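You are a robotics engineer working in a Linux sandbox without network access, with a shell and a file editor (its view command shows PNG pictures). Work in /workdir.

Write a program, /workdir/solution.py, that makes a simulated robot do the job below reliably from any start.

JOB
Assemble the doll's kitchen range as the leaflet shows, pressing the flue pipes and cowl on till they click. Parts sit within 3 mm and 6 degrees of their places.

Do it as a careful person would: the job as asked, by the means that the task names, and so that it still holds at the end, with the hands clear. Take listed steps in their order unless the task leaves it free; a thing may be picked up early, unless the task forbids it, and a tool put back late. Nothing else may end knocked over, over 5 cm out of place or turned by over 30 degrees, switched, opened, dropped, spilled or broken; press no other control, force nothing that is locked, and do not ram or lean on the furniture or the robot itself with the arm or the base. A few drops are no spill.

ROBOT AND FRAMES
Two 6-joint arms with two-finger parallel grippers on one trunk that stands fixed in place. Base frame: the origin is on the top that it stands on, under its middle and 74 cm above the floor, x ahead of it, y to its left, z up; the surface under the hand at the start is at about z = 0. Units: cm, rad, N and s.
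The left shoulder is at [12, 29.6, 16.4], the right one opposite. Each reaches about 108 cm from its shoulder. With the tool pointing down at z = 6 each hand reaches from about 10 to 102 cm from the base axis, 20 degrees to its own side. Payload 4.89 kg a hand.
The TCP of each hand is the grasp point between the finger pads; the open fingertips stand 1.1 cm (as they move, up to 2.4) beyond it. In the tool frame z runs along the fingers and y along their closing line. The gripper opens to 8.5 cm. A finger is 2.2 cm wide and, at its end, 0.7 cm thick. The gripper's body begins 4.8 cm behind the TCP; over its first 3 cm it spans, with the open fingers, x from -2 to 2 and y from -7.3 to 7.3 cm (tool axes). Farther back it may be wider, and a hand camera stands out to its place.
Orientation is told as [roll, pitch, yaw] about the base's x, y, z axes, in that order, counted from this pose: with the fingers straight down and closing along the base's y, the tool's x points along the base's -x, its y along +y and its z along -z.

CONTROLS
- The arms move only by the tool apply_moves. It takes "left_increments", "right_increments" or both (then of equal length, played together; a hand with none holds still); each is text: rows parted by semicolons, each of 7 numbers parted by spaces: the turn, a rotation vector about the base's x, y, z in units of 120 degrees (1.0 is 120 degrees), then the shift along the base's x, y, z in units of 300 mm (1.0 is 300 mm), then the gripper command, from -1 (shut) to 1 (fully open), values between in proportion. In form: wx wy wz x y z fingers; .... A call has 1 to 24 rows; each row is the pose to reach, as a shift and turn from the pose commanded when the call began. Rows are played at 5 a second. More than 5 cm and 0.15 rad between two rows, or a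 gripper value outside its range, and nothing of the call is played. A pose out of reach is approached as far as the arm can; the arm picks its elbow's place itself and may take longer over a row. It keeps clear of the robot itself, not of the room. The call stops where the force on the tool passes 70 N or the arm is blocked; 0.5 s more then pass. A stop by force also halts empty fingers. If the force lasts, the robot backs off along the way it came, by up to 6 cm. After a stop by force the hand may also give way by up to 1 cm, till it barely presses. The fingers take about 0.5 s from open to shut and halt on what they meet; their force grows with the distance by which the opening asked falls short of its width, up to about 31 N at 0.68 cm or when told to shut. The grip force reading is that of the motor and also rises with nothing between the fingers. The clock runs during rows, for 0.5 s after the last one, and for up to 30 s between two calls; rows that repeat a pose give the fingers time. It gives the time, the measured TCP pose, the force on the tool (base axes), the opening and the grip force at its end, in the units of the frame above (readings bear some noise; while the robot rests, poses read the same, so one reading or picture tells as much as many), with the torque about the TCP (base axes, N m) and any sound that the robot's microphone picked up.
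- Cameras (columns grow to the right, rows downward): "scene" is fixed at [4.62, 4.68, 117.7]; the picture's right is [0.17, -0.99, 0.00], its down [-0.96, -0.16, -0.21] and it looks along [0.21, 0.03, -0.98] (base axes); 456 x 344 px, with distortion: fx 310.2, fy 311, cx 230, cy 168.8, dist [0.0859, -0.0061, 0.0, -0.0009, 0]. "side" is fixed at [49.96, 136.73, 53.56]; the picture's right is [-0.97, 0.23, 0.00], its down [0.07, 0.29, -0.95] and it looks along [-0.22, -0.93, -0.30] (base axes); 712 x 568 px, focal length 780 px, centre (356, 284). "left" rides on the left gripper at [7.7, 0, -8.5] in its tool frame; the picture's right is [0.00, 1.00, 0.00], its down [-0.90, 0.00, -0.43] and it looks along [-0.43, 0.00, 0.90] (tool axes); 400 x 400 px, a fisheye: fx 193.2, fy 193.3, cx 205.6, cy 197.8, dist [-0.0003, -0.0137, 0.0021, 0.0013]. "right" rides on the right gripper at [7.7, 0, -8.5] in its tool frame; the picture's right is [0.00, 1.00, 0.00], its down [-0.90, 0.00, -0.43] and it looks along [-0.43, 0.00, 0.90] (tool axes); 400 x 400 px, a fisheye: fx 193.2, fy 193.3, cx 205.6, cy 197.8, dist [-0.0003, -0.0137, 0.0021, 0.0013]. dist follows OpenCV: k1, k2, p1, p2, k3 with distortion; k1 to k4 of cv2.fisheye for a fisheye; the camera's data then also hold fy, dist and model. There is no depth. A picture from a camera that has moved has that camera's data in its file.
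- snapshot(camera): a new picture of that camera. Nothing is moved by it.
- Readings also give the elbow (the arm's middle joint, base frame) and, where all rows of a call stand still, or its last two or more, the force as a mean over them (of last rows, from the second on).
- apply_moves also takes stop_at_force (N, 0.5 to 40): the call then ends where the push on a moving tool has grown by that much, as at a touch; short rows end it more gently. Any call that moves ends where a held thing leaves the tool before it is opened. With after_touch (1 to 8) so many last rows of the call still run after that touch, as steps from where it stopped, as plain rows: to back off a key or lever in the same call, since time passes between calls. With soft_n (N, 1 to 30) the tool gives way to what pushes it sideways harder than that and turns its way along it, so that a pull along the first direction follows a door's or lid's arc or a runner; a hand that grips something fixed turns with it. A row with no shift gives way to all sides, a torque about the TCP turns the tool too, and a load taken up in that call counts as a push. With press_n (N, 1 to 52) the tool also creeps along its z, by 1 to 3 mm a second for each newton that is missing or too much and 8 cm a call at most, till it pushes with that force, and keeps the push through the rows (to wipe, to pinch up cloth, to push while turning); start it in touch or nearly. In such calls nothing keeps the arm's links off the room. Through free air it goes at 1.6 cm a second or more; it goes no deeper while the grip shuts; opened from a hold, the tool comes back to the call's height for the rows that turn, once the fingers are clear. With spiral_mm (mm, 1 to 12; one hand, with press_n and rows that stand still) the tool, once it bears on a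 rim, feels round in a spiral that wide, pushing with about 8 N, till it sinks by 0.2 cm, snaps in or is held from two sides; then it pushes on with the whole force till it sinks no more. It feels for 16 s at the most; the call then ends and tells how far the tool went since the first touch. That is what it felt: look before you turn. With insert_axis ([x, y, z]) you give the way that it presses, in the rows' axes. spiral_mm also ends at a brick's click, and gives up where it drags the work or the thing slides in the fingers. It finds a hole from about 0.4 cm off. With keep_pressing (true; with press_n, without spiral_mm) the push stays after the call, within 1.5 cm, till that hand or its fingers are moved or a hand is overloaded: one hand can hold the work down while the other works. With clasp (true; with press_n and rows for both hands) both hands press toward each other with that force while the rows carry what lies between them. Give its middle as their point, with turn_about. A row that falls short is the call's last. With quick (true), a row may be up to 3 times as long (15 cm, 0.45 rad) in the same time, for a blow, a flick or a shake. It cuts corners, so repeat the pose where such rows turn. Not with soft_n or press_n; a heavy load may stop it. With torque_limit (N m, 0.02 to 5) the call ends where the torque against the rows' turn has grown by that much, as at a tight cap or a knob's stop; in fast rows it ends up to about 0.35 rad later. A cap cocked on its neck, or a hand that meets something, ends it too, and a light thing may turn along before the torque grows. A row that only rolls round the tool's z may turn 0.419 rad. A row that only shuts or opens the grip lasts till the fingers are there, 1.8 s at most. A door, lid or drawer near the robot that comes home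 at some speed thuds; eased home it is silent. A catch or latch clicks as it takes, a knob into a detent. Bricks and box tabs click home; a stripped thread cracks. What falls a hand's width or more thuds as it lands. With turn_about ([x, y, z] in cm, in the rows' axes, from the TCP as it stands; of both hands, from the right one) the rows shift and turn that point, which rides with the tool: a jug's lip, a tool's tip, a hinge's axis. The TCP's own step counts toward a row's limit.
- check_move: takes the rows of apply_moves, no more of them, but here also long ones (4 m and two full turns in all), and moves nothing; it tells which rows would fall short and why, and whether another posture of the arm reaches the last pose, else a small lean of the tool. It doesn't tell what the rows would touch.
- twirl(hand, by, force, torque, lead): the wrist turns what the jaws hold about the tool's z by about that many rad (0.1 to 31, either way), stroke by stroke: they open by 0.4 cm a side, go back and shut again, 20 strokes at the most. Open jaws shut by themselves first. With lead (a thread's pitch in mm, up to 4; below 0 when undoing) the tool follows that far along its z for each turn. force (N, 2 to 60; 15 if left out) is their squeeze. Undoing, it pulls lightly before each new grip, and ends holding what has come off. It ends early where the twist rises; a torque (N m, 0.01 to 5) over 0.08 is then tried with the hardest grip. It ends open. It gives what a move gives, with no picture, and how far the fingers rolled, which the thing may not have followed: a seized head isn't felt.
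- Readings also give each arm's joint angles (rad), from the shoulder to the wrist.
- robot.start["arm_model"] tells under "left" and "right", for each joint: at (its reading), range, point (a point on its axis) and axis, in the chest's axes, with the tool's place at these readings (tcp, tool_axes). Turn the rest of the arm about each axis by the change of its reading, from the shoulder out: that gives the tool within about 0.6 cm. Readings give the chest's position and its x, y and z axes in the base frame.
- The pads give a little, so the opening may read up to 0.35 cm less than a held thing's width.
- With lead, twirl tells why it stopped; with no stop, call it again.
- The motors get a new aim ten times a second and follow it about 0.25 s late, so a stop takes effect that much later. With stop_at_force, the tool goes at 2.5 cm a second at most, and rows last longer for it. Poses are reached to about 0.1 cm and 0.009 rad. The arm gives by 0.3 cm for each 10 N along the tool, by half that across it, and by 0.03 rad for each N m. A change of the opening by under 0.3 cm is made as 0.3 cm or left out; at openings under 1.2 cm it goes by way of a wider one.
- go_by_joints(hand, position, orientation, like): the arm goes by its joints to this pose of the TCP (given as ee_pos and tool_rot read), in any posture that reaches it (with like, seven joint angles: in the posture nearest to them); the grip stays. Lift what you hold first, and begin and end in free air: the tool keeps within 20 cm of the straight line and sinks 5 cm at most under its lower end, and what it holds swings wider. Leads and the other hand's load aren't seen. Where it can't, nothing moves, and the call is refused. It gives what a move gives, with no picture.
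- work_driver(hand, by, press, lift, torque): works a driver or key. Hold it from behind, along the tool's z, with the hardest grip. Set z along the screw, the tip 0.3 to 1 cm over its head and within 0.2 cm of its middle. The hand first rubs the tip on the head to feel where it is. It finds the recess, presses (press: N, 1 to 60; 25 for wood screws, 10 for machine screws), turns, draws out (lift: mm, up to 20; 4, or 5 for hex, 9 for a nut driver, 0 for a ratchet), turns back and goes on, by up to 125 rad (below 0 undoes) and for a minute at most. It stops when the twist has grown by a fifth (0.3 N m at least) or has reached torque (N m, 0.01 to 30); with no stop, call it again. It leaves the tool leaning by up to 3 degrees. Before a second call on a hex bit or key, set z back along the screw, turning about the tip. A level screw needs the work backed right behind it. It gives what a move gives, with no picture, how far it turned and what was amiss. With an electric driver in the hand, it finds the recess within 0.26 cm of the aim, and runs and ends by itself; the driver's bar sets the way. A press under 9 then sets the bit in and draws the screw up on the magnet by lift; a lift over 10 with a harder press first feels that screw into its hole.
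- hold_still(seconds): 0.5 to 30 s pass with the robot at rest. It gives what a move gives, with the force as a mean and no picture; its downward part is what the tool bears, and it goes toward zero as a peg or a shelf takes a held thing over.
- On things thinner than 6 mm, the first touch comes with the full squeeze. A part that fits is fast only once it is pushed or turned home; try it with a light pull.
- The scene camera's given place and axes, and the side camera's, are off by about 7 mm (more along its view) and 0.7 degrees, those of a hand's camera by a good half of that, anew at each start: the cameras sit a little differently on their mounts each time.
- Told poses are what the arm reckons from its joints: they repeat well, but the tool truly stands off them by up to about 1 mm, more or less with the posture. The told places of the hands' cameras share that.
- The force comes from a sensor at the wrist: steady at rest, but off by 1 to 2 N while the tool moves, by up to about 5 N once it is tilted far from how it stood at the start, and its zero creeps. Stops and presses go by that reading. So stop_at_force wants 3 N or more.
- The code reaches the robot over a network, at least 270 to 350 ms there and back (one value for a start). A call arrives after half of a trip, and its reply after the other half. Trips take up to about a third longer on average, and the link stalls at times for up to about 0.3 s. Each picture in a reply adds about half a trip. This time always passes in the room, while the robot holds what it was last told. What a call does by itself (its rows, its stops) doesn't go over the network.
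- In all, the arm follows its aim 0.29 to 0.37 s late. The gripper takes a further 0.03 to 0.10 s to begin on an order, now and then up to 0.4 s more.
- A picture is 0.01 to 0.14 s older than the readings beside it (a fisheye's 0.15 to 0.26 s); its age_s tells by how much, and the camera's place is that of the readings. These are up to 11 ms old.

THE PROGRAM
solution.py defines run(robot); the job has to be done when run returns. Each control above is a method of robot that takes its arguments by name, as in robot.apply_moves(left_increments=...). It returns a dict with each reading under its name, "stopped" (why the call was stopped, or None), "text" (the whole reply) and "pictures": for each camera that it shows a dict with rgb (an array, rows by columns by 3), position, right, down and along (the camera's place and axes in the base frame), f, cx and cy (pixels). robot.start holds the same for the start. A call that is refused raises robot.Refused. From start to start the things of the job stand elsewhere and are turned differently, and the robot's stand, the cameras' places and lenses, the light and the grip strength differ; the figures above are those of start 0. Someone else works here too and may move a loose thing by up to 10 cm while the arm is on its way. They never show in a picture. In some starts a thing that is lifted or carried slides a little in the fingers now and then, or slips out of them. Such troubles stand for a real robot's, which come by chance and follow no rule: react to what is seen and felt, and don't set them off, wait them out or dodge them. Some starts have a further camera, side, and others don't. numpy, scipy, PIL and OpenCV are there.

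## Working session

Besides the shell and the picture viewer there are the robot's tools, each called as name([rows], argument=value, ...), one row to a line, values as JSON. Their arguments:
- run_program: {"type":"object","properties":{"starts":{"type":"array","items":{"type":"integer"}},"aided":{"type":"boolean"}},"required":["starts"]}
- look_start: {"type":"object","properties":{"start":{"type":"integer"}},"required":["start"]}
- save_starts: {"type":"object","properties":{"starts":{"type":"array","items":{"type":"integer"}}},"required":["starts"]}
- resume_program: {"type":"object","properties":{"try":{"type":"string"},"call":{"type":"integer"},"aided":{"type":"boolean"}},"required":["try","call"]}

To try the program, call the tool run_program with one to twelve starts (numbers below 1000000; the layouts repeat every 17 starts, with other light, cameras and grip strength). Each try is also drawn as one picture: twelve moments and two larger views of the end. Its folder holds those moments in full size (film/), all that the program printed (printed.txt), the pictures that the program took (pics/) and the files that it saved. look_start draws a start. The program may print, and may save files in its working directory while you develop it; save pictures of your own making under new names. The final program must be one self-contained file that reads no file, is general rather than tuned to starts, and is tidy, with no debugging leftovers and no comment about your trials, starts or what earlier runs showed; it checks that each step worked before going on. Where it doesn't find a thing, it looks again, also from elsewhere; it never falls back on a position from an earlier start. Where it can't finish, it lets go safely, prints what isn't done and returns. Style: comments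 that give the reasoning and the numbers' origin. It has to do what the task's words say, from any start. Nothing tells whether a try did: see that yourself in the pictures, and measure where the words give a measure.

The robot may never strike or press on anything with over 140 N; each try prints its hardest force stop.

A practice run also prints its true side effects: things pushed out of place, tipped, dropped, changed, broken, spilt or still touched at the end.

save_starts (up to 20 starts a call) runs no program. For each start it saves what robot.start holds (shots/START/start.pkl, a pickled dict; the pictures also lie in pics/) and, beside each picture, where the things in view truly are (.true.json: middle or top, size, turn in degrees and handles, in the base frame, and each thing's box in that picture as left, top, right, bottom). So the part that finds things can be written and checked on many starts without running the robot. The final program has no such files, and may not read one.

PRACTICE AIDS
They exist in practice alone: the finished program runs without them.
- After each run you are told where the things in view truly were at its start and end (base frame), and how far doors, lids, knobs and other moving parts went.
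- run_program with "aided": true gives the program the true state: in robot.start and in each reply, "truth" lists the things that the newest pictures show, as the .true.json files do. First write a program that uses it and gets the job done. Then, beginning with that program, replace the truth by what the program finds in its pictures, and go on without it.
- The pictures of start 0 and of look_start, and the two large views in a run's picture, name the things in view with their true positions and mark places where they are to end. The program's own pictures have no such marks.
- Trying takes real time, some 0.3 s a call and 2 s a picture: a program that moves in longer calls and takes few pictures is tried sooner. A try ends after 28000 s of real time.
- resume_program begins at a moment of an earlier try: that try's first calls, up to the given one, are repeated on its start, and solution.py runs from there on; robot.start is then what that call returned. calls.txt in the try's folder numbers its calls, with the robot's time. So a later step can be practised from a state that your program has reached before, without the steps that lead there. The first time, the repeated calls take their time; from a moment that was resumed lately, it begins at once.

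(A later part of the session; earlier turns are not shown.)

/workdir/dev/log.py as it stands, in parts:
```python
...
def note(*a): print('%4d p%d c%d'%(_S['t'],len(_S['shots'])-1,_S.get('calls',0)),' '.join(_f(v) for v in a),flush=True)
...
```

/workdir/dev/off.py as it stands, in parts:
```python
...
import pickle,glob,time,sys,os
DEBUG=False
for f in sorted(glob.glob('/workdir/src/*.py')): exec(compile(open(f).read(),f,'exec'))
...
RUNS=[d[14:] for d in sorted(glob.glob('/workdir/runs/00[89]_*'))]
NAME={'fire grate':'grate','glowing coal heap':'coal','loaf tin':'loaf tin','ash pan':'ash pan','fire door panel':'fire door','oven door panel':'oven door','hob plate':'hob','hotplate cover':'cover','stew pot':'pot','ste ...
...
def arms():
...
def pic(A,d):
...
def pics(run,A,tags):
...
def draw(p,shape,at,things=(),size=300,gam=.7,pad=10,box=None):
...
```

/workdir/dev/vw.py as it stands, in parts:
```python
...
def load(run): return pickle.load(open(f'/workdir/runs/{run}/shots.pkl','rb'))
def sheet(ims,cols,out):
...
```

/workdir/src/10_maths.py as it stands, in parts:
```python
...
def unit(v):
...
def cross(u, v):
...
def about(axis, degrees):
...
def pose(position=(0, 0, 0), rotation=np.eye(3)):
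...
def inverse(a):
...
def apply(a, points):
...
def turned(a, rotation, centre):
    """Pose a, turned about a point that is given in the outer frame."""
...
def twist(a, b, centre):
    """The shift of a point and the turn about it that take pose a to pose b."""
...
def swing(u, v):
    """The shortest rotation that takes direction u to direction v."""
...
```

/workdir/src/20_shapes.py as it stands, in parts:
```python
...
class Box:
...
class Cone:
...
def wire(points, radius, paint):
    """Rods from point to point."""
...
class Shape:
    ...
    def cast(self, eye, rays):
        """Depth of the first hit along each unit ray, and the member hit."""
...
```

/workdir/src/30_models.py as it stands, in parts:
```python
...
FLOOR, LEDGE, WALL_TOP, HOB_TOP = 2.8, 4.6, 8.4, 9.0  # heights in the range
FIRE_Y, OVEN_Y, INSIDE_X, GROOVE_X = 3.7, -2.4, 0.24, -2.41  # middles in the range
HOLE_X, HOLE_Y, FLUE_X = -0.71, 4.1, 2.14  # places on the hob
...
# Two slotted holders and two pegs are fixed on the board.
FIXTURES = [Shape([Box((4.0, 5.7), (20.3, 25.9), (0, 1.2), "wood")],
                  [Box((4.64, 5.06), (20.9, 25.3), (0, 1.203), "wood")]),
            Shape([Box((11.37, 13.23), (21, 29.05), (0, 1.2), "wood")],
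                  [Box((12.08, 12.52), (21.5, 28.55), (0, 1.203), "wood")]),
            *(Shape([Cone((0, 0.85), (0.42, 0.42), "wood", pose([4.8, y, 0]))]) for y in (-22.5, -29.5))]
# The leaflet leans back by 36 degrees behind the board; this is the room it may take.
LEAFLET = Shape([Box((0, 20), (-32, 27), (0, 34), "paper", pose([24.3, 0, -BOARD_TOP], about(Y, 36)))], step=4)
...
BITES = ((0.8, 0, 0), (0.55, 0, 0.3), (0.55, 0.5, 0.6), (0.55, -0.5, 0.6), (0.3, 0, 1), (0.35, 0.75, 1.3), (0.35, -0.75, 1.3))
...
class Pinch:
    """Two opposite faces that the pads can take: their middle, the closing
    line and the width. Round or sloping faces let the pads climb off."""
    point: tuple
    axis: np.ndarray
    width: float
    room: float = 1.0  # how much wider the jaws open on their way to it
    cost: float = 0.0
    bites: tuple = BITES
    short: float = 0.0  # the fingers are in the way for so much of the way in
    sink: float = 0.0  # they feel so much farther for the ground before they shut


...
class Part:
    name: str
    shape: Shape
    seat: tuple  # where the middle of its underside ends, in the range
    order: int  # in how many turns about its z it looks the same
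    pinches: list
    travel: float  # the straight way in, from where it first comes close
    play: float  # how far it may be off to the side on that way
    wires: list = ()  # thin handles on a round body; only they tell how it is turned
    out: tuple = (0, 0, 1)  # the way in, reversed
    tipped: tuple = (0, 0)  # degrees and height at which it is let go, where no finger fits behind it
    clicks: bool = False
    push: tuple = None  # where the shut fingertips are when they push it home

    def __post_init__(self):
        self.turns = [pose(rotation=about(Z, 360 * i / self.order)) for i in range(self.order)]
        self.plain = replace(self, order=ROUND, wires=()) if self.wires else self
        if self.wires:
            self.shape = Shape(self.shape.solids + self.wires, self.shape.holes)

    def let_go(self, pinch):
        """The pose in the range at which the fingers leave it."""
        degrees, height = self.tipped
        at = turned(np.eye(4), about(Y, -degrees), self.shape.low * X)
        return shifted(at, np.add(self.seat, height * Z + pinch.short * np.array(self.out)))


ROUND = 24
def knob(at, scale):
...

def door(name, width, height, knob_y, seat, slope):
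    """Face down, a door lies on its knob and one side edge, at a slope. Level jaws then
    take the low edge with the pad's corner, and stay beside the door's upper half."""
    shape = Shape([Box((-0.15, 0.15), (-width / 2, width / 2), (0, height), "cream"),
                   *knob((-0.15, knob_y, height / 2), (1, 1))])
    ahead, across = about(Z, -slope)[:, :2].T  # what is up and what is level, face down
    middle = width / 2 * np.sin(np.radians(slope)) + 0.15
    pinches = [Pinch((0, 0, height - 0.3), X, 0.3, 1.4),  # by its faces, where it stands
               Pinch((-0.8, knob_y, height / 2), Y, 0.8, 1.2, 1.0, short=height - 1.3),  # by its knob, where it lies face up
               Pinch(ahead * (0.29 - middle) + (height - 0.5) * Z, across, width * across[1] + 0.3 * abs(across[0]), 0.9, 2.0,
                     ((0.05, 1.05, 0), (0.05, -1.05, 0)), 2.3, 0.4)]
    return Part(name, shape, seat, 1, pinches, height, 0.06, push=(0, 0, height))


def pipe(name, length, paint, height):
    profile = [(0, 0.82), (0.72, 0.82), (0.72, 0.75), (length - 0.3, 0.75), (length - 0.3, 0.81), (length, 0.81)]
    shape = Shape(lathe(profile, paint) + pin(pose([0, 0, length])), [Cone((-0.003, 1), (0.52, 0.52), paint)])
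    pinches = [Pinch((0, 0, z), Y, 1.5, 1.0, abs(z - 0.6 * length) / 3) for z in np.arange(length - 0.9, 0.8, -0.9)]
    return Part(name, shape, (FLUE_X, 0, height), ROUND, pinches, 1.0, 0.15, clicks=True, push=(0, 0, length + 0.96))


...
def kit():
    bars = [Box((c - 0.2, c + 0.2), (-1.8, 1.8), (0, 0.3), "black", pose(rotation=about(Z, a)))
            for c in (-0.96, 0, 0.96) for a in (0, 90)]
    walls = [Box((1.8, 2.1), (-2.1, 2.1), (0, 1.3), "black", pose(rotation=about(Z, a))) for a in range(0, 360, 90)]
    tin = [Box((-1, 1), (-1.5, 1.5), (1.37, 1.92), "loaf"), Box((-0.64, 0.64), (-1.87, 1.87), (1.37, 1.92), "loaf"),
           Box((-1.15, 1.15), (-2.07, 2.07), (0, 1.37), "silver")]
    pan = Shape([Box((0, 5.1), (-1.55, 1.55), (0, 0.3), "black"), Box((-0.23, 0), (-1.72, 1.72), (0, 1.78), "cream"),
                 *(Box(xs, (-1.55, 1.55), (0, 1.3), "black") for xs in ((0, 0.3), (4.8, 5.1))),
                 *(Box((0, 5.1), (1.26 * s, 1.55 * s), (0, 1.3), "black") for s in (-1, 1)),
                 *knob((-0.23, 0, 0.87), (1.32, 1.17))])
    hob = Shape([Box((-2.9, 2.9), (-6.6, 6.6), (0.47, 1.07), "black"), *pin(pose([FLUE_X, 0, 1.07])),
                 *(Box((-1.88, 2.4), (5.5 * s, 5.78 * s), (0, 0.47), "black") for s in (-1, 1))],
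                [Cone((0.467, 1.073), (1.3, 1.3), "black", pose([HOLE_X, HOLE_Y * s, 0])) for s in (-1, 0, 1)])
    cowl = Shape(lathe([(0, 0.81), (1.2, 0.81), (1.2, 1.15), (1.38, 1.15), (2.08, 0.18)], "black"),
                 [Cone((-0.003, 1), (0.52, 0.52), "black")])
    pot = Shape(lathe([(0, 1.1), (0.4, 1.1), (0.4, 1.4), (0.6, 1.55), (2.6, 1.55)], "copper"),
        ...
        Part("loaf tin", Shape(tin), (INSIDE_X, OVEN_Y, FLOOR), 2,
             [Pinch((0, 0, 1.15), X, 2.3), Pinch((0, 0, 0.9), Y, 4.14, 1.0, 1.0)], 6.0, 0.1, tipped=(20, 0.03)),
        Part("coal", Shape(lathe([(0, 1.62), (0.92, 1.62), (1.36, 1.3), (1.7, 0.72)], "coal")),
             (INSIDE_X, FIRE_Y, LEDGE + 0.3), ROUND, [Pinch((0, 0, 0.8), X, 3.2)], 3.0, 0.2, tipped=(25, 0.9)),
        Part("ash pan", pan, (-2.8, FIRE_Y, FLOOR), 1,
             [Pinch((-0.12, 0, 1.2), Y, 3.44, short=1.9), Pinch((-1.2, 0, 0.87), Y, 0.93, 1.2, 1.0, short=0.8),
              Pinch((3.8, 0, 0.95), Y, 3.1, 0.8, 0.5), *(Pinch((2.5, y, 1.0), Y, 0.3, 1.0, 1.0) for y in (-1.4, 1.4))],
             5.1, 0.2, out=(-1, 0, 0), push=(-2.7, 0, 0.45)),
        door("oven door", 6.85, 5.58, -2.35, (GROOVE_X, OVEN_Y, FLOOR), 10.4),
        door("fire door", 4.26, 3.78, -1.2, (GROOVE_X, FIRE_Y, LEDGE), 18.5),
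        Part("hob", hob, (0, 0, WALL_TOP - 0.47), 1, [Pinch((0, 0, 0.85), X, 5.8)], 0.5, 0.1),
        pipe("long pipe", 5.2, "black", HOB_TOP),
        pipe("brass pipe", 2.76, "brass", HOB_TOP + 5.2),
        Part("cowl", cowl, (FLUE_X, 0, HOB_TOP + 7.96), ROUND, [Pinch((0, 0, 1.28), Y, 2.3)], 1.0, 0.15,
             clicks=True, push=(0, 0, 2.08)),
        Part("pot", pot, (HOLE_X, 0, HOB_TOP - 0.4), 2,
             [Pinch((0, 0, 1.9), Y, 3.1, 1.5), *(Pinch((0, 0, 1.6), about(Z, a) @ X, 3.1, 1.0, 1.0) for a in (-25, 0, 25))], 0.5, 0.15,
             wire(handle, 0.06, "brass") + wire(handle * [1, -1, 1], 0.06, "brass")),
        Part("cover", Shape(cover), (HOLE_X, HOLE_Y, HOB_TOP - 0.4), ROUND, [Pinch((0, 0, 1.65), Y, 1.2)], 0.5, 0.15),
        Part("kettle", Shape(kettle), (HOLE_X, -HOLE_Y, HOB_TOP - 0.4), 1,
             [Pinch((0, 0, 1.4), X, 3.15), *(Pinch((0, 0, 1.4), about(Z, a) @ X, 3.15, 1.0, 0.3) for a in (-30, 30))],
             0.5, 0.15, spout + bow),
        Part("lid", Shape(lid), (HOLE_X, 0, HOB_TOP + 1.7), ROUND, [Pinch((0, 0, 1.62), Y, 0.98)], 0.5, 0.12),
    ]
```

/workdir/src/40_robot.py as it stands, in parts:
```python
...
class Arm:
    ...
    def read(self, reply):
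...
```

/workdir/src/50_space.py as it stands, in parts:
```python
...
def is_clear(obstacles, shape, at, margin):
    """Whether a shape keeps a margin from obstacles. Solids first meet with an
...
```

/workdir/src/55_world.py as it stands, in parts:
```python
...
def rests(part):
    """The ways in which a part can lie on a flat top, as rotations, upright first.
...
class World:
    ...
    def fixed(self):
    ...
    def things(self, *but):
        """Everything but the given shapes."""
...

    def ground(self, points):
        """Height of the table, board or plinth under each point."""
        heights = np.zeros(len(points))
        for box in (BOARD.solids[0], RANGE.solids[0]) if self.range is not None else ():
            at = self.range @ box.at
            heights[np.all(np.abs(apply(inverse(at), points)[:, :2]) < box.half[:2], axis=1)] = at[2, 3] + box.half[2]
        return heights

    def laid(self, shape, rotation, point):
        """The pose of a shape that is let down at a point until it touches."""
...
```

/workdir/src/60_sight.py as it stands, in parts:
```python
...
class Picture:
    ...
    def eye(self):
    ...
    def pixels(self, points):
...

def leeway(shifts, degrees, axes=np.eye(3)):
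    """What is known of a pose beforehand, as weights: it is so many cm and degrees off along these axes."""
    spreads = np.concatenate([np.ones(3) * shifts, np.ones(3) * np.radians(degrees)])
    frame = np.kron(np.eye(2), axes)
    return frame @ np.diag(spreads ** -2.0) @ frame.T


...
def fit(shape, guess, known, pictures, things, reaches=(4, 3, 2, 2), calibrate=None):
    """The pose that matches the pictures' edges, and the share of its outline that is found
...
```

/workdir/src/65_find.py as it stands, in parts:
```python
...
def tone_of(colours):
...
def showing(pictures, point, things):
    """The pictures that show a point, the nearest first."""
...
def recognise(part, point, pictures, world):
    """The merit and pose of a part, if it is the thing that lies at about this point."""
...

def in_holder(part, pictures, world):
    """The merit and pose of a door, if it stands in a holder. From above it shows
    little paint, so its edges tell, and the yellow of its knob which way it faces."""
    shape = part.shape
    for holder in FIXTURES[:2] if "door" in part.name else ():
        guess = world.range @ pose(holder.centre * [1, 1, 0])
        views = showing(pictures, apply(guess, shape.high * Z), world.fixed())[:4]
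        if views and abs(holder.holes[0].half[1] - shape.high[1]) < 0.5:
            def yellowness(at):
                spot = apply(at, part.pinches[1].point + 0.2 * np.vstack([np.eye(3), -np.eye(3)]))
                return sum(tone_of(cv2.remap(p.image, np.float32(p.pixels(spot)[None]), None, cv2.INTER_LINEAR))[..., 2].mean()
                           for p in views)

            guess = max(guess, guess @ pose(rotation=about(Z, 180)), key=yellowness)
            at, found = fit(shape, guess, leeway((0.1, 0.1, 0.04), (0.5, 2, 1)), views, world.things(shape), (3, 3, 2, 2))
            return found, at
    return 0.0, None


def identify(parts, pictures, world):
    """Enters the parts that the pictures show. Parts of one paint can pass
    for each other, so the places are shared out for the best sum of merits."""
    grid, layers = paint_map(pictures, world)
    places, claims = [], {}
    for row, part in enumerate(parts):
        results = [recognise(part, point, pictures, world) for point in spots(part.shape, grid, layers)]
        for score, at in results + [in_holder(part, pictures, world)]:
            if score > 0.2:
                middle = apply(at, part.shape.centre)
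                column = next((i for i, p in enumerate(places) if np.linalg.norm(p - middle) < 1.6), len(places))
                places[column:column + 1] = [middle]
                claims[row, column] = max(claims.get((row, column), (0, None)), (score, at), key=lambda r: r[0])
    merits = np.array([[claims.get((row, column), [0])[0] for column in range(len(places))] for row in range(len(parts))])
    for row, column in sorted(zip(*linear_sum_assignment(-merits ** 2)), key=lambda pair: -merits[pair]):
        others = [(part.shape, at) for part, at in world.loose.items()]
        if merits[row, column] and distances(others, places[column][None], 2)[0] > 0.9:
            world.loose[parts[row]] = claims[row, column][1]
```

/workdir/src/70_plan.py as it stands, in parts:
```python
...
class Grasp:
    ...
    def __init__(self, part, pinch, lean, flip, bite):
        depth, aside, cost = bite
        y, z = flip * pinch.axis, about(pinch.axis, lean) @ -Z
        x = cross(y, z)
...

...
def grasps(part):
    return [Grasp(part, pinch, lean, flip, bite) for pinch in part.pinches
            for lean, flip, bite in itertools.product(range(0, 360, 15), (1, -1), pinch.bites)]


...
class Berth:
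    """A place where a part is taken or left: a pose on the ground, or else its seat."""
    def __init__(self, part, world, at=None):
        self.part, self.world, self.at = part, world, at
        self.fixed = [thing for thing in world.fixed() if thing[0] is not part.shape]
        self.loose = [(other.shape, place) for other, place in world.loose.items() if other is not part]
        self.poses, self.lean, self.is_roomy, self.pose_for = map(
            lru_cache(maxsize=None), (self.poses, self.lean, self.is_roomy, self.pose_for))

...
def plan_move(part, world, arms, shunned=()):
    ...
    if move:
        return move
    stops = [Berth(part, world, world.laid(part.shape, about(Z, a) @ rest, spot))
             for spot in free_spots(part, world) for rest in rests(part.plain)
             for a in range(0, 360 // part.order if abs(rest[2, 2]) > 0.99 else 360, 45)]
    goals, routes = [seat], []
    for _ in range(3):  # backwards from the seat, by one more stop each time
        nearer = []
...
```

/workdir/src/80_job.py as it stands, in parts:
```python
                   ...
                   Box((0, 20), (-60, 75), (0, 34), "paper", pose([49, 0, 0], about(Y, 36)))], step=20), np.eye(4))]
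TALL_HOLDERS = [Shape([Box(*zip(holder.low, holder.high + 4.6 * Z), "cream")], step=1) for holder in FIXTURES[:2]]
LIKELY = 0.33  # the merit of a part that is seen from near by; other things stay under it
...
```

```bash
cd /workdir && cat > dev/t_bias.py <<'E'
# single-view fit bias along the viewing direction, against truth (lying level only)
exec(open('dev/off.py').read())
cal=pickle.load(open('dev/cal.pkl','rb'))
if not os.path.exists('/tmp/bias.pkl'):
    D={}
    for run in RUNS[4:]:
        A=arms(); W=World(); W.range=cal[run,'at']
        for h,a in A.items(): a.mount=cal[run,h]
        S=load(run)
        for n,k in NAME.items():
            ds=[d for d in S if d['tag']=='close:'+n]
            if not ds: continue
            t=ds[-1]['truth'][n]; ds=[d for d in ds if d['truth'][n]['centre']==t['centre']]; Q=[pic(A,d) for d in ds]; part=PARTS[k]
            s,at=recognise(part,np.array(t['centre']),Q,W) if k!='oven door' else in_holder(part,Q,W)
            if at is not None: D.setdefault(k,[]).append((run,ds,at,t))
    pickle.dump(D,open('/tmp/bias.pkl','wb'))
D=pickle.load(open('/tmp/bias.pkl','rb'))
def study(k,shape=None,show=False):
    shape=shape or PARTS[k].plain.shape; E=[]; ims=[]
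    for run,ds,at,t in D[k]:
        A=arms(); W=World(); W.range=cal[run,'at']
        for h,a in A.items(): a.mount=cal[run,h]
        if t['tilt']>2 and k not in('long pipe','brass pipe','fire door'): continue
        for d in ds:
            p=pic(A,d); a,f=fit(shape,at,leeway((.15,.15,.01),(.2,.2,3)),[p],W.things()); c=apply(a,shape.centre)
            u=unit((c-p.eye)*[1,1,0]); e=c-t['centre']; b,g=fit(shape,at,leeway(.2,4),[p],W.things()); w=twist(at,b,shape.centre)
            E.append((e@u,e@cross(Z,u),e[2],f,w[2],np.degrees(w[3:]@cross(Z,u)))); ims.append(draw(p,shape,a,W.things(),size=200,pad=6))
    E=np.array(E); print('%-10s n%d'%(k,len(E)),'along,across,z,found,free z,free tilt: mean',E.mean(0).round(2),'sd',E.std(0).round(2))
    if show: sheet(ims[:18],6,'/tmp/a.png')
if __name__=='__main__' and len(sys.argv)<2:
    for k in D: study(k)
E
./py dev/t_bias.py
```

```text
grate      n20 along,across,z,found,free z,free tilt: mean [ 0.02 -0.01 -0.09  0.8  -0.01 -0.06] sd [0.06 0.05 0.02 0.12 0.07 1.33]
coal       n22 along,across,z,found,free z,free tilt: mean [ 0.04 -0.    0.06  0.86  0.05 -6.3 ] sd [0.07 0.05 0.13 0.04 0.11 6.55]
loaf tin   n22 along,across,z,found,free z,free tilt: mean [ 0.05 -0.01 -0.17  0.73 -0.08 -2.52] sd [0.05 0.05 0.03 0.05 0.11 3.03]
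ash pan    n24 along,across,z,found,free z,free tilt: mean [-0.02 -0.03 -0.03  0.67  0.05  0.84] sd [0.15 0.08 0.05 0.05 0.19 4.45]
fire door  n24 along,across,z,found,free z,free tilt: mean [ 0.01 -0.01 -0.07  0.87 -0.01 -0.34] sd [0.05 0.05 0.03 0.05 0.13 1.65]
oven door  n11 along,across,z,found,free z,free tilt: mean [-0.15 -0.01 -0.01  0.64 -0.14  1.39] sd [0.13 0.07 0.04 0.1  0.24 3.63]
hob        n24 along,across,z,found,free z,free tilt: mean [-0.01  0.01  0.02  0.78  0.02  0.31] sd [0.04 0.04 0.03 0.07 0.05 0.58]
cover      n20 along,across,z,found,free z,free tilt: mean [ 0.01 -0.02 -0.05  0.87  0.02  1.46] sd [0.04 0.04 0.02 0.07 0.06 1.7 ]
pot        n22 along,across,z,found,free z,free tilt: mean [ 0.07  0.01 -0.05  0.64 -0.2  -1.73] sd [0.09 0.05 0.03 0.09 0.15 2.04]
lid        n20 along,across,z,found,free z,free tilt: mean [ 0.04 -0.01 -0.08  0.91 -0.07 -0.77] sd [0.05 0.05 0.01 0.04 0.04 0.49]
kettle     n24 along,across,z,found,free z,free tilt: mean [ 0.07 -0.01 -0.8   0.78 -0.16 -1.61] sd [0.31 0.25 0.03 0.05 0.13 1.37]
long pipe  n23 along,across,z,found,free z,free tilt: mean [ 0.03  0.   -0.    0.89 -0.04 -0.74] sd [0.07 0.05 0.02 0.04 0.05 0.79]
brass pipe n24 along,across,z,found,free z,free tilt: mean [-0.04 -0.03 -0.    0.78 -0.01 -0.43] sd [0.14 0.22 0.02 0.05 0.12 1.22]
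cowl       n24 along,across,z,found,free z,free tilt: mean [ 0.   -0.01 -0.09  0.94 -0.06 -4.73] sd [0.05 0.05 0.02 0.03 0.07 4.3 ]
```

```bash
cd /workdir && cat > /tmp/t.py <<'E'
import sys; sys.argv.append('x')
exec(open('dev/t_bias.py').read())
out=[]
for k in('pot','ash pan','loaf tin'):
    study(k,show=True); out.append(cv2.imread('/tmp/a.png')[:400])
cv2.imwrite('/tmp/a.png',np.vstack(out))
E
./py /tmp/t.py
```

```text
pot        n22 along,across,z,found,free z,free tilt: mean [ 0.07  0.01 -0.05  0.64 -0.2  -1.73] sd [0.09 0.05 0.03 0.09 0.15 2.04]
ash pan    n24 along,across,z,found,free z,free tilt: mean [-0.02 -0.03 -0.03  0.67  0.05  0.84] sd [0.15 0.08 0.05 0.05 0.19 4.45]
loaf tin   n22 along,across,z,found,free z,free tilt: mean [ 0.05 -0.01 -0.17  0.73 -0.08 -2.52] sd [0.05 0.05 0.03 0.05 0.11 3.03]
```

View /tmp/a.png

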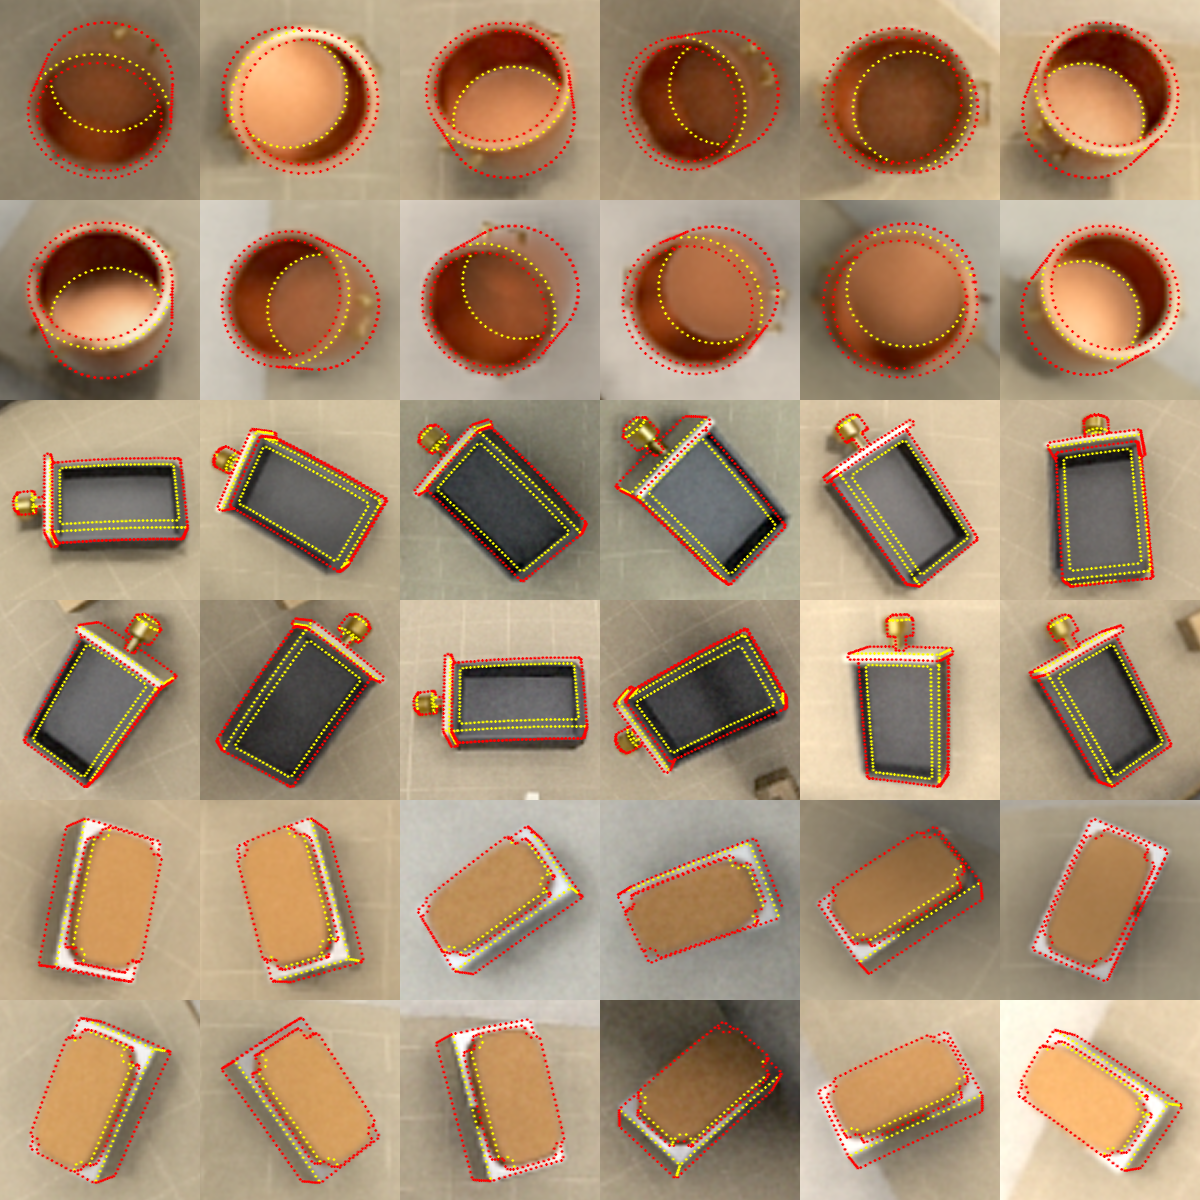

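```bash
cd /workdir && ./py - <<'E'
import re
def sub(f,a,b,n=1):
    s=open(f).read(); assert s.count(a)>=1,(f,a); open(f,'w').write(s.replace(a,b,n))
f='src/30_models.py'
sub(f,'''FIXTURES = [Shape([Box((4.0, 5.7), (20.3, 25.9), (0, 1.2), "wood")],
                  [Box((4.64, 5.06), (20.9, 25.3), (0, 1.203), "wood")]),
            Shape([Box((11.37, 13.23), (21, 29.05), (0, 1.2), "wood")],
                  [Box((12.08, 12.52), (21.5, 28.55), (0, 1.203), "wood")]),
            *(Shape([Cone((0, 0.85), (0.42, 0.42), "wood", pose([4.8, y, 0]))]) for y in (-22.5, -29.5))]
''','''SLOT_DEPTH = 1.2


def holder(x, y, width, length, slot):
    """Four walls round a slot that is 0.42 wide."""
    return Shape([Box(xs, ys, (0, SLOT_DEPTH), "wood", pose([x, y, 0], about(Z, a))) for a in (0, 180)
                  for xs, ys in (((0.21, width / 2), (-length / 2, length / 2)), ((-0.21, 0.21), (slot / 2, length / 2)))])


HOLDERS = {holder(4.8, 23, 1.7, 5.6, 4.4): 4.4, holder(12.3, 25, 1.86, 8.05, 7): 7}  # with their slots' lengths
FIXTURES = [*HOLDERS, *(Shape([Cone((0, 0.85), (0.42, 0.42), "wood", pose([4.8, y, 0]))]) for y in (-22.5, -29.5))]
''')
sub(f,'''    sink: float = 0.0  # they feel so much farther for the ground before they shut
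''','')
sub(f,'''    bites: tuple = BITES
''','')
sub(f,'''    push: tuple = None  # where the shut fingertips are when they push it home
''','''    push: tuple = None  # where the shut fingertips are when they push it home
    host: str = None  # the part that it is centred on, if not the range
''')
s=open(f).read()
a=s.index('def door('); b=s.index('def pipe(')
s=s[:a]+'''def door(name, width, height, knob_y, seat):
    shape = Shape([Box((-0.15, 0.15), (-width / 2, width / 2), (0, height), "cream"),
                   *knob((-0.15, knob_y, height / 2), (1, 1))])
    pinches = [Pinch((-0.8, knob_y, height / 2), Y, 0.8, 1.2, 1.0, height - 1.3),  # face up: by its knob
               Pinch((0, 0.6 - width / 2, height / 2), Z, height),  # face down: by its ends, where the knob props it up
               Pinch((0, 0, height - 0.3), X, 0.3, 1.4),  # upright: by its faces
               Pinch((0, -0.9, height - 0.4), X, 0.3, 1.4, 0.3, 0.5),  # on its side: by its faces, nearer to the upper corner
               Pinch((0, 0.45 - width / 2, height - 0.45), X, 0.3, 1.4, 1.5, 1.5)]
    return Part(name, shape, seat, 1, pinches, height, 0.06, push=(0, 0, height))


'''+s[b:]
s=s.replace('(GROOVE_X, OVEN_Y, FLOOR), 10.4)','(GROOVE_X, OVEN_Y, FLOOR))').replace('(GROOVE_X, FIRE_Y, LEDGE), 18.5)','(GROOVE_X, FIRE_Y, LEDGE))')
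s=s.replace('''pan = Shape([Box((0, 5.1), (-1.55, 1.55), (0, 0.3), "black"), Box((-0.23, 0), (-1.72, 1.72), (0, 1.78), "cream"),
                 *(Box(xs, (-1.55, 1.55), (0, 1.3), "black") for xs in ((0, 0.3), (4.8, 5.1))),''','''pan = Shape([Box((0.3, 4.8), (-1.26, 1.26), (0, 0.3), "black"), Box((-0.23, 0), (-1.72, 1.72), (0, 1.78), "cream"),
                 *(Box(xs, (-1.26, 1.26), (0, 1.3), "black") for xs in ((0, 0.3), (4.8, 5.1))),''')
s=s.replace('''    return Part(name, shape, (FLUE_X, 0, height), ROUND, pinches, 1.0, 0.15, clicks=True, push=(0, 0, length + 0.96))''','''    return Part(name, shape, (FLUE_X, 0, height), ROUND, pinches, 1.0, 0.15,
                clicks=True, push=(0, 0, length + 0.96), host="hob")''')
s=s.replace('clicks=True, push=(0, 0, 2.08))','clicks=True, push=(0, 0, 2.08), host="hob")')
s=s.replace('''wire(handle * [1, -1, 1], 0.06, "brass")),''','''wire(handle * [1, -1, 1], 0.06, "brass"), host="hob"),''')
s=s.replace('[Pinch((0, 0, 1.65), Y, 1.2)], 0.5, 0.15),','[Pinch((0, 0, 1.65), Y, 1.2)], 0.5, 0.15, host="hob"),')
s=s.replace('0.5, 0.15, spout + bow),','0.5, 0.15, spout + bow, host="hob"),')
s=s.replace('[Pinch((0, 0, 1.62), Y, 0.98)], 0.5, 0.12),','[Pinch((0, 0, 1.62), Y, 0.98)], 0.5, 0.12, host="pot"),')
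open(f,'w').write(s)

f='src/55_world.py'
sub(f,'''    def ground(self, points):''','''    def slot_poses(self, part, holder):
        """The poses in which a door can stand in a holder: upright, or on the side that is far from its knob."""
        panel = part.shape.solids[0]
        for roll, flip in itertools.product((0, -90), (0, 180)) if "door" in part.name else ():
            rotation = about(Z, flip) @ about(X, roll)
            _, length, height = np.abs(rotation @ panel.half)
            if 2 * length < HOLDERS[holder]:
                yield self.range @ pose([*holder.centre[:2], height], rotation) @ inverse(panel.at)

    def holder_of(self, part, at):
        """The holder in which a part stands at a pose, if any."""
        foot = apply(inverse(self.range) @ at, part.shape.solids[0].at[:3, 3])
        return next((holder for holder in HOLDERS if "door" in part.name and abs(at[2, 0]) < 0.2
                     and np.all(np.abs(foot - holder.centre)[:2] < (0.5, 2))), None)

    def ground(self, points):''')

f='src/60_sight.py'
sub(f,'''def leeway(shifts, degrees, axes=np.eye(3)):
    """What is known of a pose beforehand, as weights: it is so many cm and degrees off along these axes."""
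    spreads = np.concatenate([np.ones(3) * shifts, np.ones(3) * np.radians(degrees)])
    frame = np.kron(np.eye(2), axes)
    return frame @ np.diag(spreads ** -2.0) @ frame.T
''','''def leeway(shifts, degrees, axes=np.eye(3), pivot=(0, 0, 0)):
    """What is known of a pose beforehand, as weights: it is so many cm and degrees
    off along these axes, and turns about a pivot that is given from its middle."""
    spreads = np.concatenate([np.ones(3) * shifts, np.ones(3) * np.radians(degrees)])
    frame = np.block([[axes, 0 * axes], [np.cross(pivot, axes.T).T, axes]])
    return frame @ np.diag(spreads ** -2.0) @ frame.T
''')

f='src/65_find.py'
s=open(f).read()
a=s.index('def in_holder('); b=s.index('def identify(')
s=s[:a]+'''def in_holder(part, holder, pictures, world):
    """The merit and pose of a door, if it stands in this holder. From above it shows
    little paint, so its edges tell, and the yellow of its knob which way it faces."""
    shape, results = part.shape, [(0.0, None)]
    views = showing(pictures, apply(world.range, holder.centre + 3 * Z), world.fixed())[:4]

    def yellowness(at):
        spot, total = apply(at, part.pinches[0].point + 0.2 * np.vstack([np.eye(3), -np.eye(3)])), 0
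        for p in views:
            seen = shape.paints[shape.cast(apply(inverse(at), p.eye), unit(spot - p.eye) @ at[:3, :3])[1]] == "brass"
            tone = tone_of(cv2.remap(p.image, np.float32(p.pixels(spot)[None]), None, cv2.INTER_LINEAR)[0])
            total += seen @ (tone[:, 2] - np.median(tone_of(p.image[::8, ::8])[..., 2]) - 0.1)
        return total

    guesses = list(world.slot_poses(part, holder)) if views else []
    for pair in zip(guesses[::2], guesses[1::2]):
        at, found = fit(shape, max(pair, key=yellowness), leeway((0.1, 0.2, 0.03), (0.5, 1.5, 0.7)),
                        views, world.things(shape), (3, 3, 2, 2))
        note("   holder", part.name, found, [yellowness(at) for at in pair])
        results.append((found, at) if found > 0.55 else results[0])
    return max(results, key=lambda r: r[0])


'''+s[b:]
s=s.replace('for score, at in results + [in_holder(part, pictures, world)]:','for score, at in results + [in_holder(part, holder, pictures, world) for holder in HOLDERS]:')
open(f,'w').write(s)

f='src/70_plan.py'
sub(f,'y, z = flip * pinch.axis, about(pinch.axis, lean) @ -Z','y, z = flip * pinch.axis, about(pinch.axis, lean) @ (X if pinch.axis[2] else -Z)')
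sub(f,'(1, -1), pinch.bites)]','(1, -1), BITES)]')
sub(f,'''        self.fixed = [thing for thing in world.fixed() if thing[0] is not part.shape]
        self.loose = [(other.shape, place) for other, place in world.loose.items() if other is not part]
''','''        # What is measured along with the part may come nearer than what is known from other pictures.
        things = world.things(part.shape)
        apart = [other.shape for other in world.loose] + [s for s in FIXTURES if at is None or s is not world.holder_of(part, at)]
        self.fixed, self.loose = ([thing for thing in things if (thing[0] in apart) == loose] for loose in (False, True))
''')
sub(f,'''    stops = [Berth(part, world, world.laid(part.shape, about(Z, a) @ rest, spot))
             for spot in free_spots(part, world) for rest in rests(part.plain)
             for a in range(0, 360 // part.order if abs(rest[2, 2]) > 0.99 else 360, 45)]
''','''    poses = [at for holder in HOLDERS for at in world.slot_poses(part, holder)
             if is_clear(here.loose, part.shape, at, 0.02)]
    poses += [world.laid(part.shape, about(Z, a) @ rest, spot) for spot in free_spots(part, world) for rest in rests(part.plain)
              for a in range(0, 360 // part.order if abs(rest[2, 2]) > 0.99 else 360, 45)]
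    stops = [Berth(part, world, at) for at in poses]
''')
E
sed -i 's/^DEBUG=False/DEBUG=False\ndef note(*a):\n    if DEBUG: print(*a)/' dev/off.py; sed -i 's/FIXTURES\[:2\]/HOLDERS/' src/80_job.py
cat > /tmp/t.py <<'E'
exec(open('dev/off.py').read())
cal=pickle.load(open('dev/cal.pkl','rb'))
for run in RUNS:
    A=arms(); W=World(); W.range=cal[run,'at']
    for h,a in A.items(): a.mount=cal[run,h]
    o=[]
    for tags in(('survey',),('close',)):
      P=pics(run,A,tags)
      if tags[0]=='close': P=[p for p in P if 'oven' in p.d['tag']][:1]
      for n in('oven door','fire door'):
        for h in HOLDERS:
            R=[]; note=lambda *a:R.append('%d'%(100*a[2])+('(%.1f %.1f)'%tuple(a[3]) if a[2]>.55 else ''))
            s,at=in_holder(PARTS[n],h,P,W)
            if R: o.append(n[0]+':'+','.join(R))
      o.append('|')
    print(run[9:],*o)
E
./py /tmp/t.py
```

```text
2 o:66(0.6 -0.3),49 f:52,49 f:57(-1.4 -0.1),60(-1.5 -0.5) | |
23 o:64(0.0 -0.3),46 f:47,44 f:50,43 | |
7 o:66(0.4 -0.1),45 f:46,42 f:59(-1.6 -0.2),63(-1.6 -0.6) | |
9 o:56(0.1 -0.6),33 f:45,37 f:47,51 | |
18 o:65(0.5 -0.4),42 f:45,38 f:52,57(-1.5 -0.6) | o:63(0.5 0.0),53 f:25,33 f:38,25 |
20 o:58(-0.7 -0.5),33 f:32,32 f:38,45 | o:42,32 f:33,23 f:30,35 |
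22 o:68(0.2 -0.5),38 f:47,39 f:48,60(-1.7 -0.7) | o:67(0.8 0.0),58(-0.3 0.0) f:38,22 f:34,40 |
25 o:62(0.2 -0.3),41 f:44,40 f:49,56(-1.7 -0.7) | o:58(0.3 0.0),55(-0.4 0.0) f:27,27 f:27,50 |
27 o:67(0.7 -0.2),43 f:43,43 f:49,57(-1.8 -0.6) | |
29 o:61(-0.4 -0.6),35 f:42,42 f:50,44 | o:48,35 f:38,37 f:39,16 |
30 o:65(0.2 -0.2),44 f:46,41 f:53,52 | o:60(0.1 0.0),42 f:25,30 f:35,21 |
31 o:68(0.1 -0.3),48 f:47,47 f:48,56(-1.6 -0.8) | o:71(0.2 0.0),52 f:50,33 f:60(-0.3 0.0),57(-0.4 0.0) |
34 o:65(0.2 -0.4),39 f:40,41 f:47,49 | |
38 o:58(-0.0 -0.2),42 f:40,37 f:44,46 | o:65(0.1 0.0),42 f:42,31 f:47,46 |
45 o:69(0.5 -0.4),45 f:52,50 f:54,61(-1.8 -0.7) | o:64(0.2 0.0),56(-0.2 0.0) f:65(-0.2 0.0),43 f:60(-0.3 0.0),64(-0.4 0.0) |
49 o:69(-0.4 -0.2),41 f:45,37 f:49,55(-1.6 -0.7) | o:57(0.2 0.0),57(-0.3 0.0) f:27,29 f:30,19 |
```

```bash
cd /workdir && cat > /tmp/t.py <<'E'
exec(open('dev/off.py').read())
cal=pickle.load(open('dev/cal.pkl','rb')); ims=[]
for run in [RUNS[i] for i in(3,5,9,15)]:
    A=arms(); W=World(); W.range=cal[run,'at']
    for h,a in A.items(): a.mount=cal[run,h]
    P=pics(run,A,('survey',)); h=list(HOLDERS)[1]; part=PARTS['oven door']
    V=showing(P,apply(W.range,h.centre+3*Z),W.fixed())[:4]+[p for p in pics(run,A,('close',)) if 'oven' in p.d['tag']][:2]
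    at=next(W.slot_poses(part,h)); row=[draw(p,part.shape,at,W.things(),size=200,pad=10) for p in V]
    ims+=row+[row[0]*0]*(6-len(row))
sheet(ims,6,'/tmp/a.png')
E
./py /tmp/t.py
```

```text
(no output)
```

View /tmp/a.png

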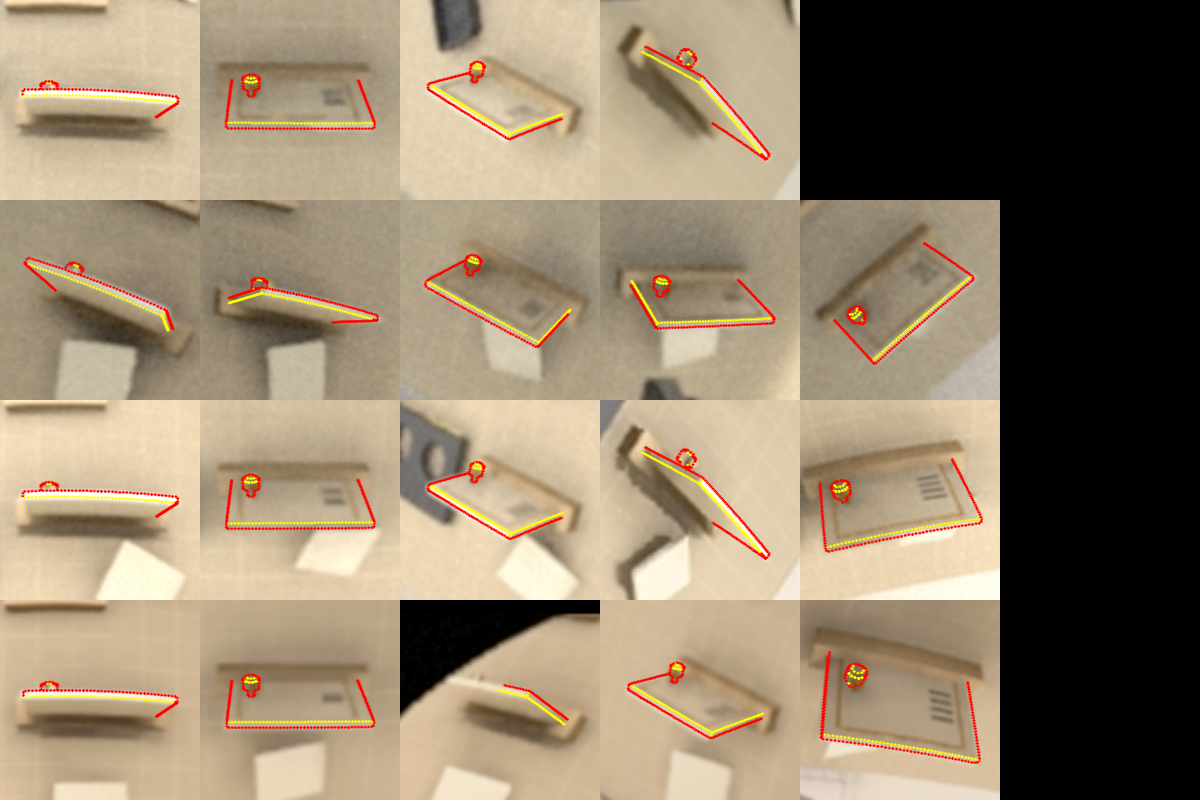

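```bash
cd /workdir && ./py - <<'E'
f='src/65_find.py'
s=open(f).read()
a=s.index('def in_holder('); b=s.index('def identify(')
s=s[:a]+'''def contrast(picture, points, aside):
    """The tone at some points, less the tones so many cm from them in the picture, as (offsets, points, 3)."""
    tone = tone_of(cv2.remap(picture.image, np.float32(picture.pixels(np.array([points, *(points + a for a in aside)]))),
                             None, cv2.INTER_LINEAR))
    return tone[0] - tone[1:]


def in_holder(part, holder, pictures, world):
    """The merit and pose of a door, if it stands in this holder. Its faces then look like the board.
    Its upper edge shows as a bright line, and the yellow of its knob tells which way it faces."""
    shape, panel, results = part.shape, part.shape.solids[0], [(0.0, None)]
    views = showing(pictures, apply(world.range, holder.centre + 3 * Z), world.fixed())[:4]

    def yellowness(at):
        spot, total = apply(at, [part.pinches[0].point]), 0
        for p in views:
            if shape.paints[shape.cast(apply(inverse(at), p.eye), unit(spot - p.eye) @ at[:3, :3])[1][0]] == "brass":
                ring = [swing(Z, spot[0] - p.eye) @ about(Z, a) @ X * 0.8 for a in range(0, 360, 45)]
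                total += np.median(contrast(p, spot, ring) @ (0, 1, 3)) - 0.25
        return total

    def brightness(at):
        along = at[:3, 1 + np.argmin(np.abs(at[2, 1:3]))]
        length, height = np.abs([along, Z] @ at[:3, :3]) @ panel.half
        line = apply(at, panel.at[:3, 3]) + height * Z + np.linspace(-0.9, 0.9, 12)[:, None] * length * along
        lines = [contrast(p, line, np.outer((-0.5, 0.5), unit(cross(along, line[6] - p.eye))))[..., 0].min(axis=0) for p in views]
        return np.percentile(np.mean(lines, axis=0), 25)

    guesses = list(world.slot_poses(part, holder)) if views else []
    for pair in zip(guesses[::2], guesses[1::2]):
        at, found = fit(shape, max(pair, key=yellowness), leeway((0.1, 0.2, 0.03), (0.5, 1.5, 0.7)),
                        views, world.things(shape), (3, 3, 2, 2))
        note("   holder", part.name, found, brightness(at), [yellowness(at) for at in pair])
        results.append((found, at) if brightness(at) > 0.06 else results[0])
    return max(results, key=lambda r: r[0])


'''+s[b:]
open(f,'w').write(s)
E
sed -i "s/note=lambda \*a:R.append(.*/note=lambda *a:R.append('%d\/%d'%(100*a[2],100*a[3])+('(%.1f %.1f)'%tuple(a[4]) if a[3]>.04 else ''))/" /tmp/t.py; cat > /tmp/t.py <<'E'
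exec(open('dev/off.py').read())
cal=pickle.load(open('dev/cal.pkl','rb'))
for run in RUNS:
    A=arms(); W=World(); W.range=cal[run,'at']
    for h,a in A.items(): a.mount=cal[run,h]
    o=[]
    for tags in(('survey',),('close',)):
      P=pics(run,A,tags)
      if tags[0]=='close': P=[p for p in P if 'oven' in p.d['tag']][:1]
      for n in('oven door','fire door'):
        for h in HOLDERS:
            R=[]; note=lambda *a:R.append('%d/%d'%(100*a[2],100*a[3])+('(%.1f %.1f)'%tuple(a[4]) if a[3]>.04 else ''))
            s,at=in_holder(PARTS[n],h,P,W)
            if R: o.append(n[0]+':'+','.join(R))
      o.append('|')
    print(run[9:],*o)
E
./py /tmp/t.py
```

```text
2 o:66/28(1.2 -0.1),49/-34 f:52/5(-0.6 -0.9),49/5(-0.8 -0.7) f:57/0,60/-25 | |
23 o:64/26(0.7 0.0),46/-23 f:47/1,44/5(-0.8 -0.6) f:50/-26,43/-45 | |
7 o:66/20(0.7 0.2),45/-16 f:46/1,42/4(-0.8 -0.5) f:59/0,63/9(-1.2 0.1) | |
9 o:56/17(0.9 -0.3),33/-19 f:45/-2,37/0 f:47/1,51/-6 | |
18 o:65/28(1.2 -0.2),42/-10 f:45/4(-0.6 -1.3),41/7(-0.7 -0.6) f:52/-21,57/-29 | o:63/11(0.6 0.0),53/-1 f:25/-10,33/-7 f:38/-5,25/1 |
20 o:56/20(0.2 -0.0),33/-27 f:32/5(-0.7 -0.9),32/5(-0.8 -0.6) f:38/-14,45/-19 | o:40/6(0.0 0.0),32/-7 f:33/-9,19/-4 f:30/-3,35/-6 |
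22 o:68/27(1.0 -0.1),38/-43 f:47/0,39/4(-0.8 -0.5) f:48/0,60/-10 | o:67/1,58/-21 f:38/-21,22/-14 f:34/-14,40/0 |
25 o:62/28(0.8 0.0),41/-29 f:44/4(-0.7 -0.8),40/3 f:49/-12,56/-29 | o:58/24(0.9 0.0),55/0 f:27/-3,27/-13 f:27/-2,50/0 |
27 o:67/26(1.8 0.0),43/-29 f:43/4(-0.6 -1.1),43/5(-0.8 -0.6) f:49/-28,57/-46 | |
29 o:61/9(0.4 -0.3),35/-39 f:42/-1,37/2 f:50/-9,44/-2 | o:48/-32,33/-11 f:36/-6,37/-12 f:39/-9,16/3 |
30 o:65/7(0.9 0.1),44/-32 f:46/0,43/5(-0.7 -0.7) f:53/-7,52/-17 | o:60/5(0.2 0.0),42/-3 f:25/-14,30/-6 f:35/-6,21/0 |
31 o:68/29(0.6 0.0),48/-26 f:47/7(-0.6 -0.8),47/5(-0.8 -0.6) f:48/9(-1.5 0.1),56/-15 | o:71/11(0.5 0.0),52/0 f:50/-23,33/-4 f:60/-4,57/-1 |
34 o:65/27(1.0 -0.0),39/-23 f:40/-17,41/0 f:47/-26,49/-19 | |
38 o:58/27(0.5 0.2),42/-27 f:40/4(-0.6 -0.9),37/4(-0.8 -0.6) f:44/6(-1.7 0.2),46/-43 | o:65/7(0.4 0.0),42/-2 f:42/-18,31/-4 f:47/-3,46/-7 |
45 o:69/20(1.0 -0.0),45/-19 f:52/4(-0.5 -0.8),50/5(-0.9 -0.6) f:54/-2,61/1 | o:64/3,56/-3 f:65/-9,43/-3 f:60/-6,64/-1 |
49 o:69/15(0.1 0.1),41/-29 f:45/-1,38/4(-0.8 -0.6) f:49/5(-1.3 0.2),55/-12 | o:57/0,57/-9 f:27/-22,29/-2 f:30/-6,19/0 |
```

```bash
cd /workdir && ./py - <<'E'
f='src/65_find.py'
s=open(f).read()
a=s.index('def contrast('); b=s.index('def identify(')
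s=s[:a]+'''def in_holder(part, guess, pictures, world):
    """The merit and pose of a door, if it stands at about this pose or the other way round. Its faces
    then look like the board, so its edges tell, and the yellow of its knob which way it faces."""
    shape, middle = part.shape, apply(guess, part.shape.solids[0].at[:3, 3])
    views = showing(pictures, middle + Z, world.fixed())[:4]

    def yellowness(at):
        spot, total = apply(at, part.pinches[0].point), 0
        for p in views:
            if shape.paints[shape.cast(apply(inverse(at), p.eye), unit([spot - p.eye]) @ at[:3, :3])[1][0]] == "brass":
                ring = np.array([swing(Z, spot - p.eye) @ about(Z, a) @ X for a in range(0, 360, 45)])
                pixels = np.float32(p.pixels(spot + np.array([0.2 * ring, 0.9 * ring])))
                inner, outer = tone_of(cv2.remap(p.image, pixels, None, cv2.INTER_LINEAR)) @ (0, 1, 3)
                total += np.percentile(inner, 75) - np.median(outer) - 0.25
        return total

    guess = max(guess, turned(guess, about(Z, 180), middle), key=yellowness)
    at, found = fit(shape, guess, leeway((0.1, 0.2, 0.03), (0.5, 1.5, 0.7)), views, world.things(shape), (3, 3, 2, 2))
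    note("   holder", part.name, found, yellowness(at), yellowness(turned(guess, about(Z, 180), middle)), guess[0, 0])
    return (found, at) if views and yellowness(at) > -0.2 else (0.0, None)


'''+s[b:]
s=s.replace('''        for score, at in results + [in_holder(part, holder, pictures, world) for holder in HOLDERS]:''','''        results += [in_holder(part, next(world.slot_poses(part, holder)), pictures, world)
                    for holder, slot in HOLDERS.items() if "door" in part.name and 0 < slot - 2 * part.shape.high[1] < 0.5]
        for score, at in results:''')
open(f,'w').write(s)
E
cat > /tmp/t.py <<'E'
exec(open('dev/off.py').read())
cal=pickle.load(open('dev/cal.pkl','rb'))
for run in RUNS:
    A=arms(); W=World(); W.range=cal[run,'at']
    for h,a in A.items(): a.mount=cal[run,h]
    o=[]; note=lambda *a:o.append('%s %d(%.1f %.1f)%s'%(a[1][0],100*a[2],a[3],a[4],'' if a[5]>0 else 'FLIP'))
    P=pics(run,A,('survey',)); Q=[p for p in pics(run,A,('close',)) if 'oven' in p.d['tag']]
    H=list(HOLDERS)
    for n,h,V in [('oven door',H[1],P),('fire door',H[0],P)]+[('oven door',H[1],[q]) for q in Q]:
        in_holder(PARTS[n],next(W.slot_poses(PARTS[n],h)),V,W)
    print(run[9:],*o)
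E
./py /tmp/t.py
```

```text
2 o 66(1.4 0.1) f 52(-0.1 -0.8)
23 o 64(1.1 0.1) f 47(-0.3 -0.8)
7 o 66(1.0 0.2) f 46(-0.5 -1.0)
9 o 56(1.3 -0.2) f 45(-0.4 -1.0)
18 o 65(1.6 -0.1) f 45(-0.4 -1.0) o 63(0.5 0.0)
20 o 56(0.6 0.2) f 32(-0.6 -0.7) o 40(0.2 0.0)
22 o 68(0.9 -0.1) f 47(-0.5 -1.0) o 67(1.2 0.0) o 71(1.0 0.0)
25 o 62(1.4 0.2) f 44(-0.3 -0.8) o 58(0.7 0.0)
27 o 67(1.7 0.1) f 43(-0.2 -0.9)
29 o 61(1.0 -0.2) f 42(-0.4 -1.0) o 48(0.7 0.0)
30 o 65(1.4 0.2) f 46(-0.4 -0.9) o 60(0.4 0.0)
31 o 68(1.0 0.0) f 47(-0.5 -0.7) o 71(0.4 0.0)
34 o 65(1.0 0.1) f 51(-0.3 -1.1)
38 o 58(0.8 0.1) f 40(-0.4 -0.7) o 65(0.3 0.0)
45 o 69(1.5 0.1) f 52(-0.3 -0.7) o 64(0.4 0.0)
49 o 67(1.2 -0.1) f 45(-0.5 -1.0) o 57(0.9 0.0)
```

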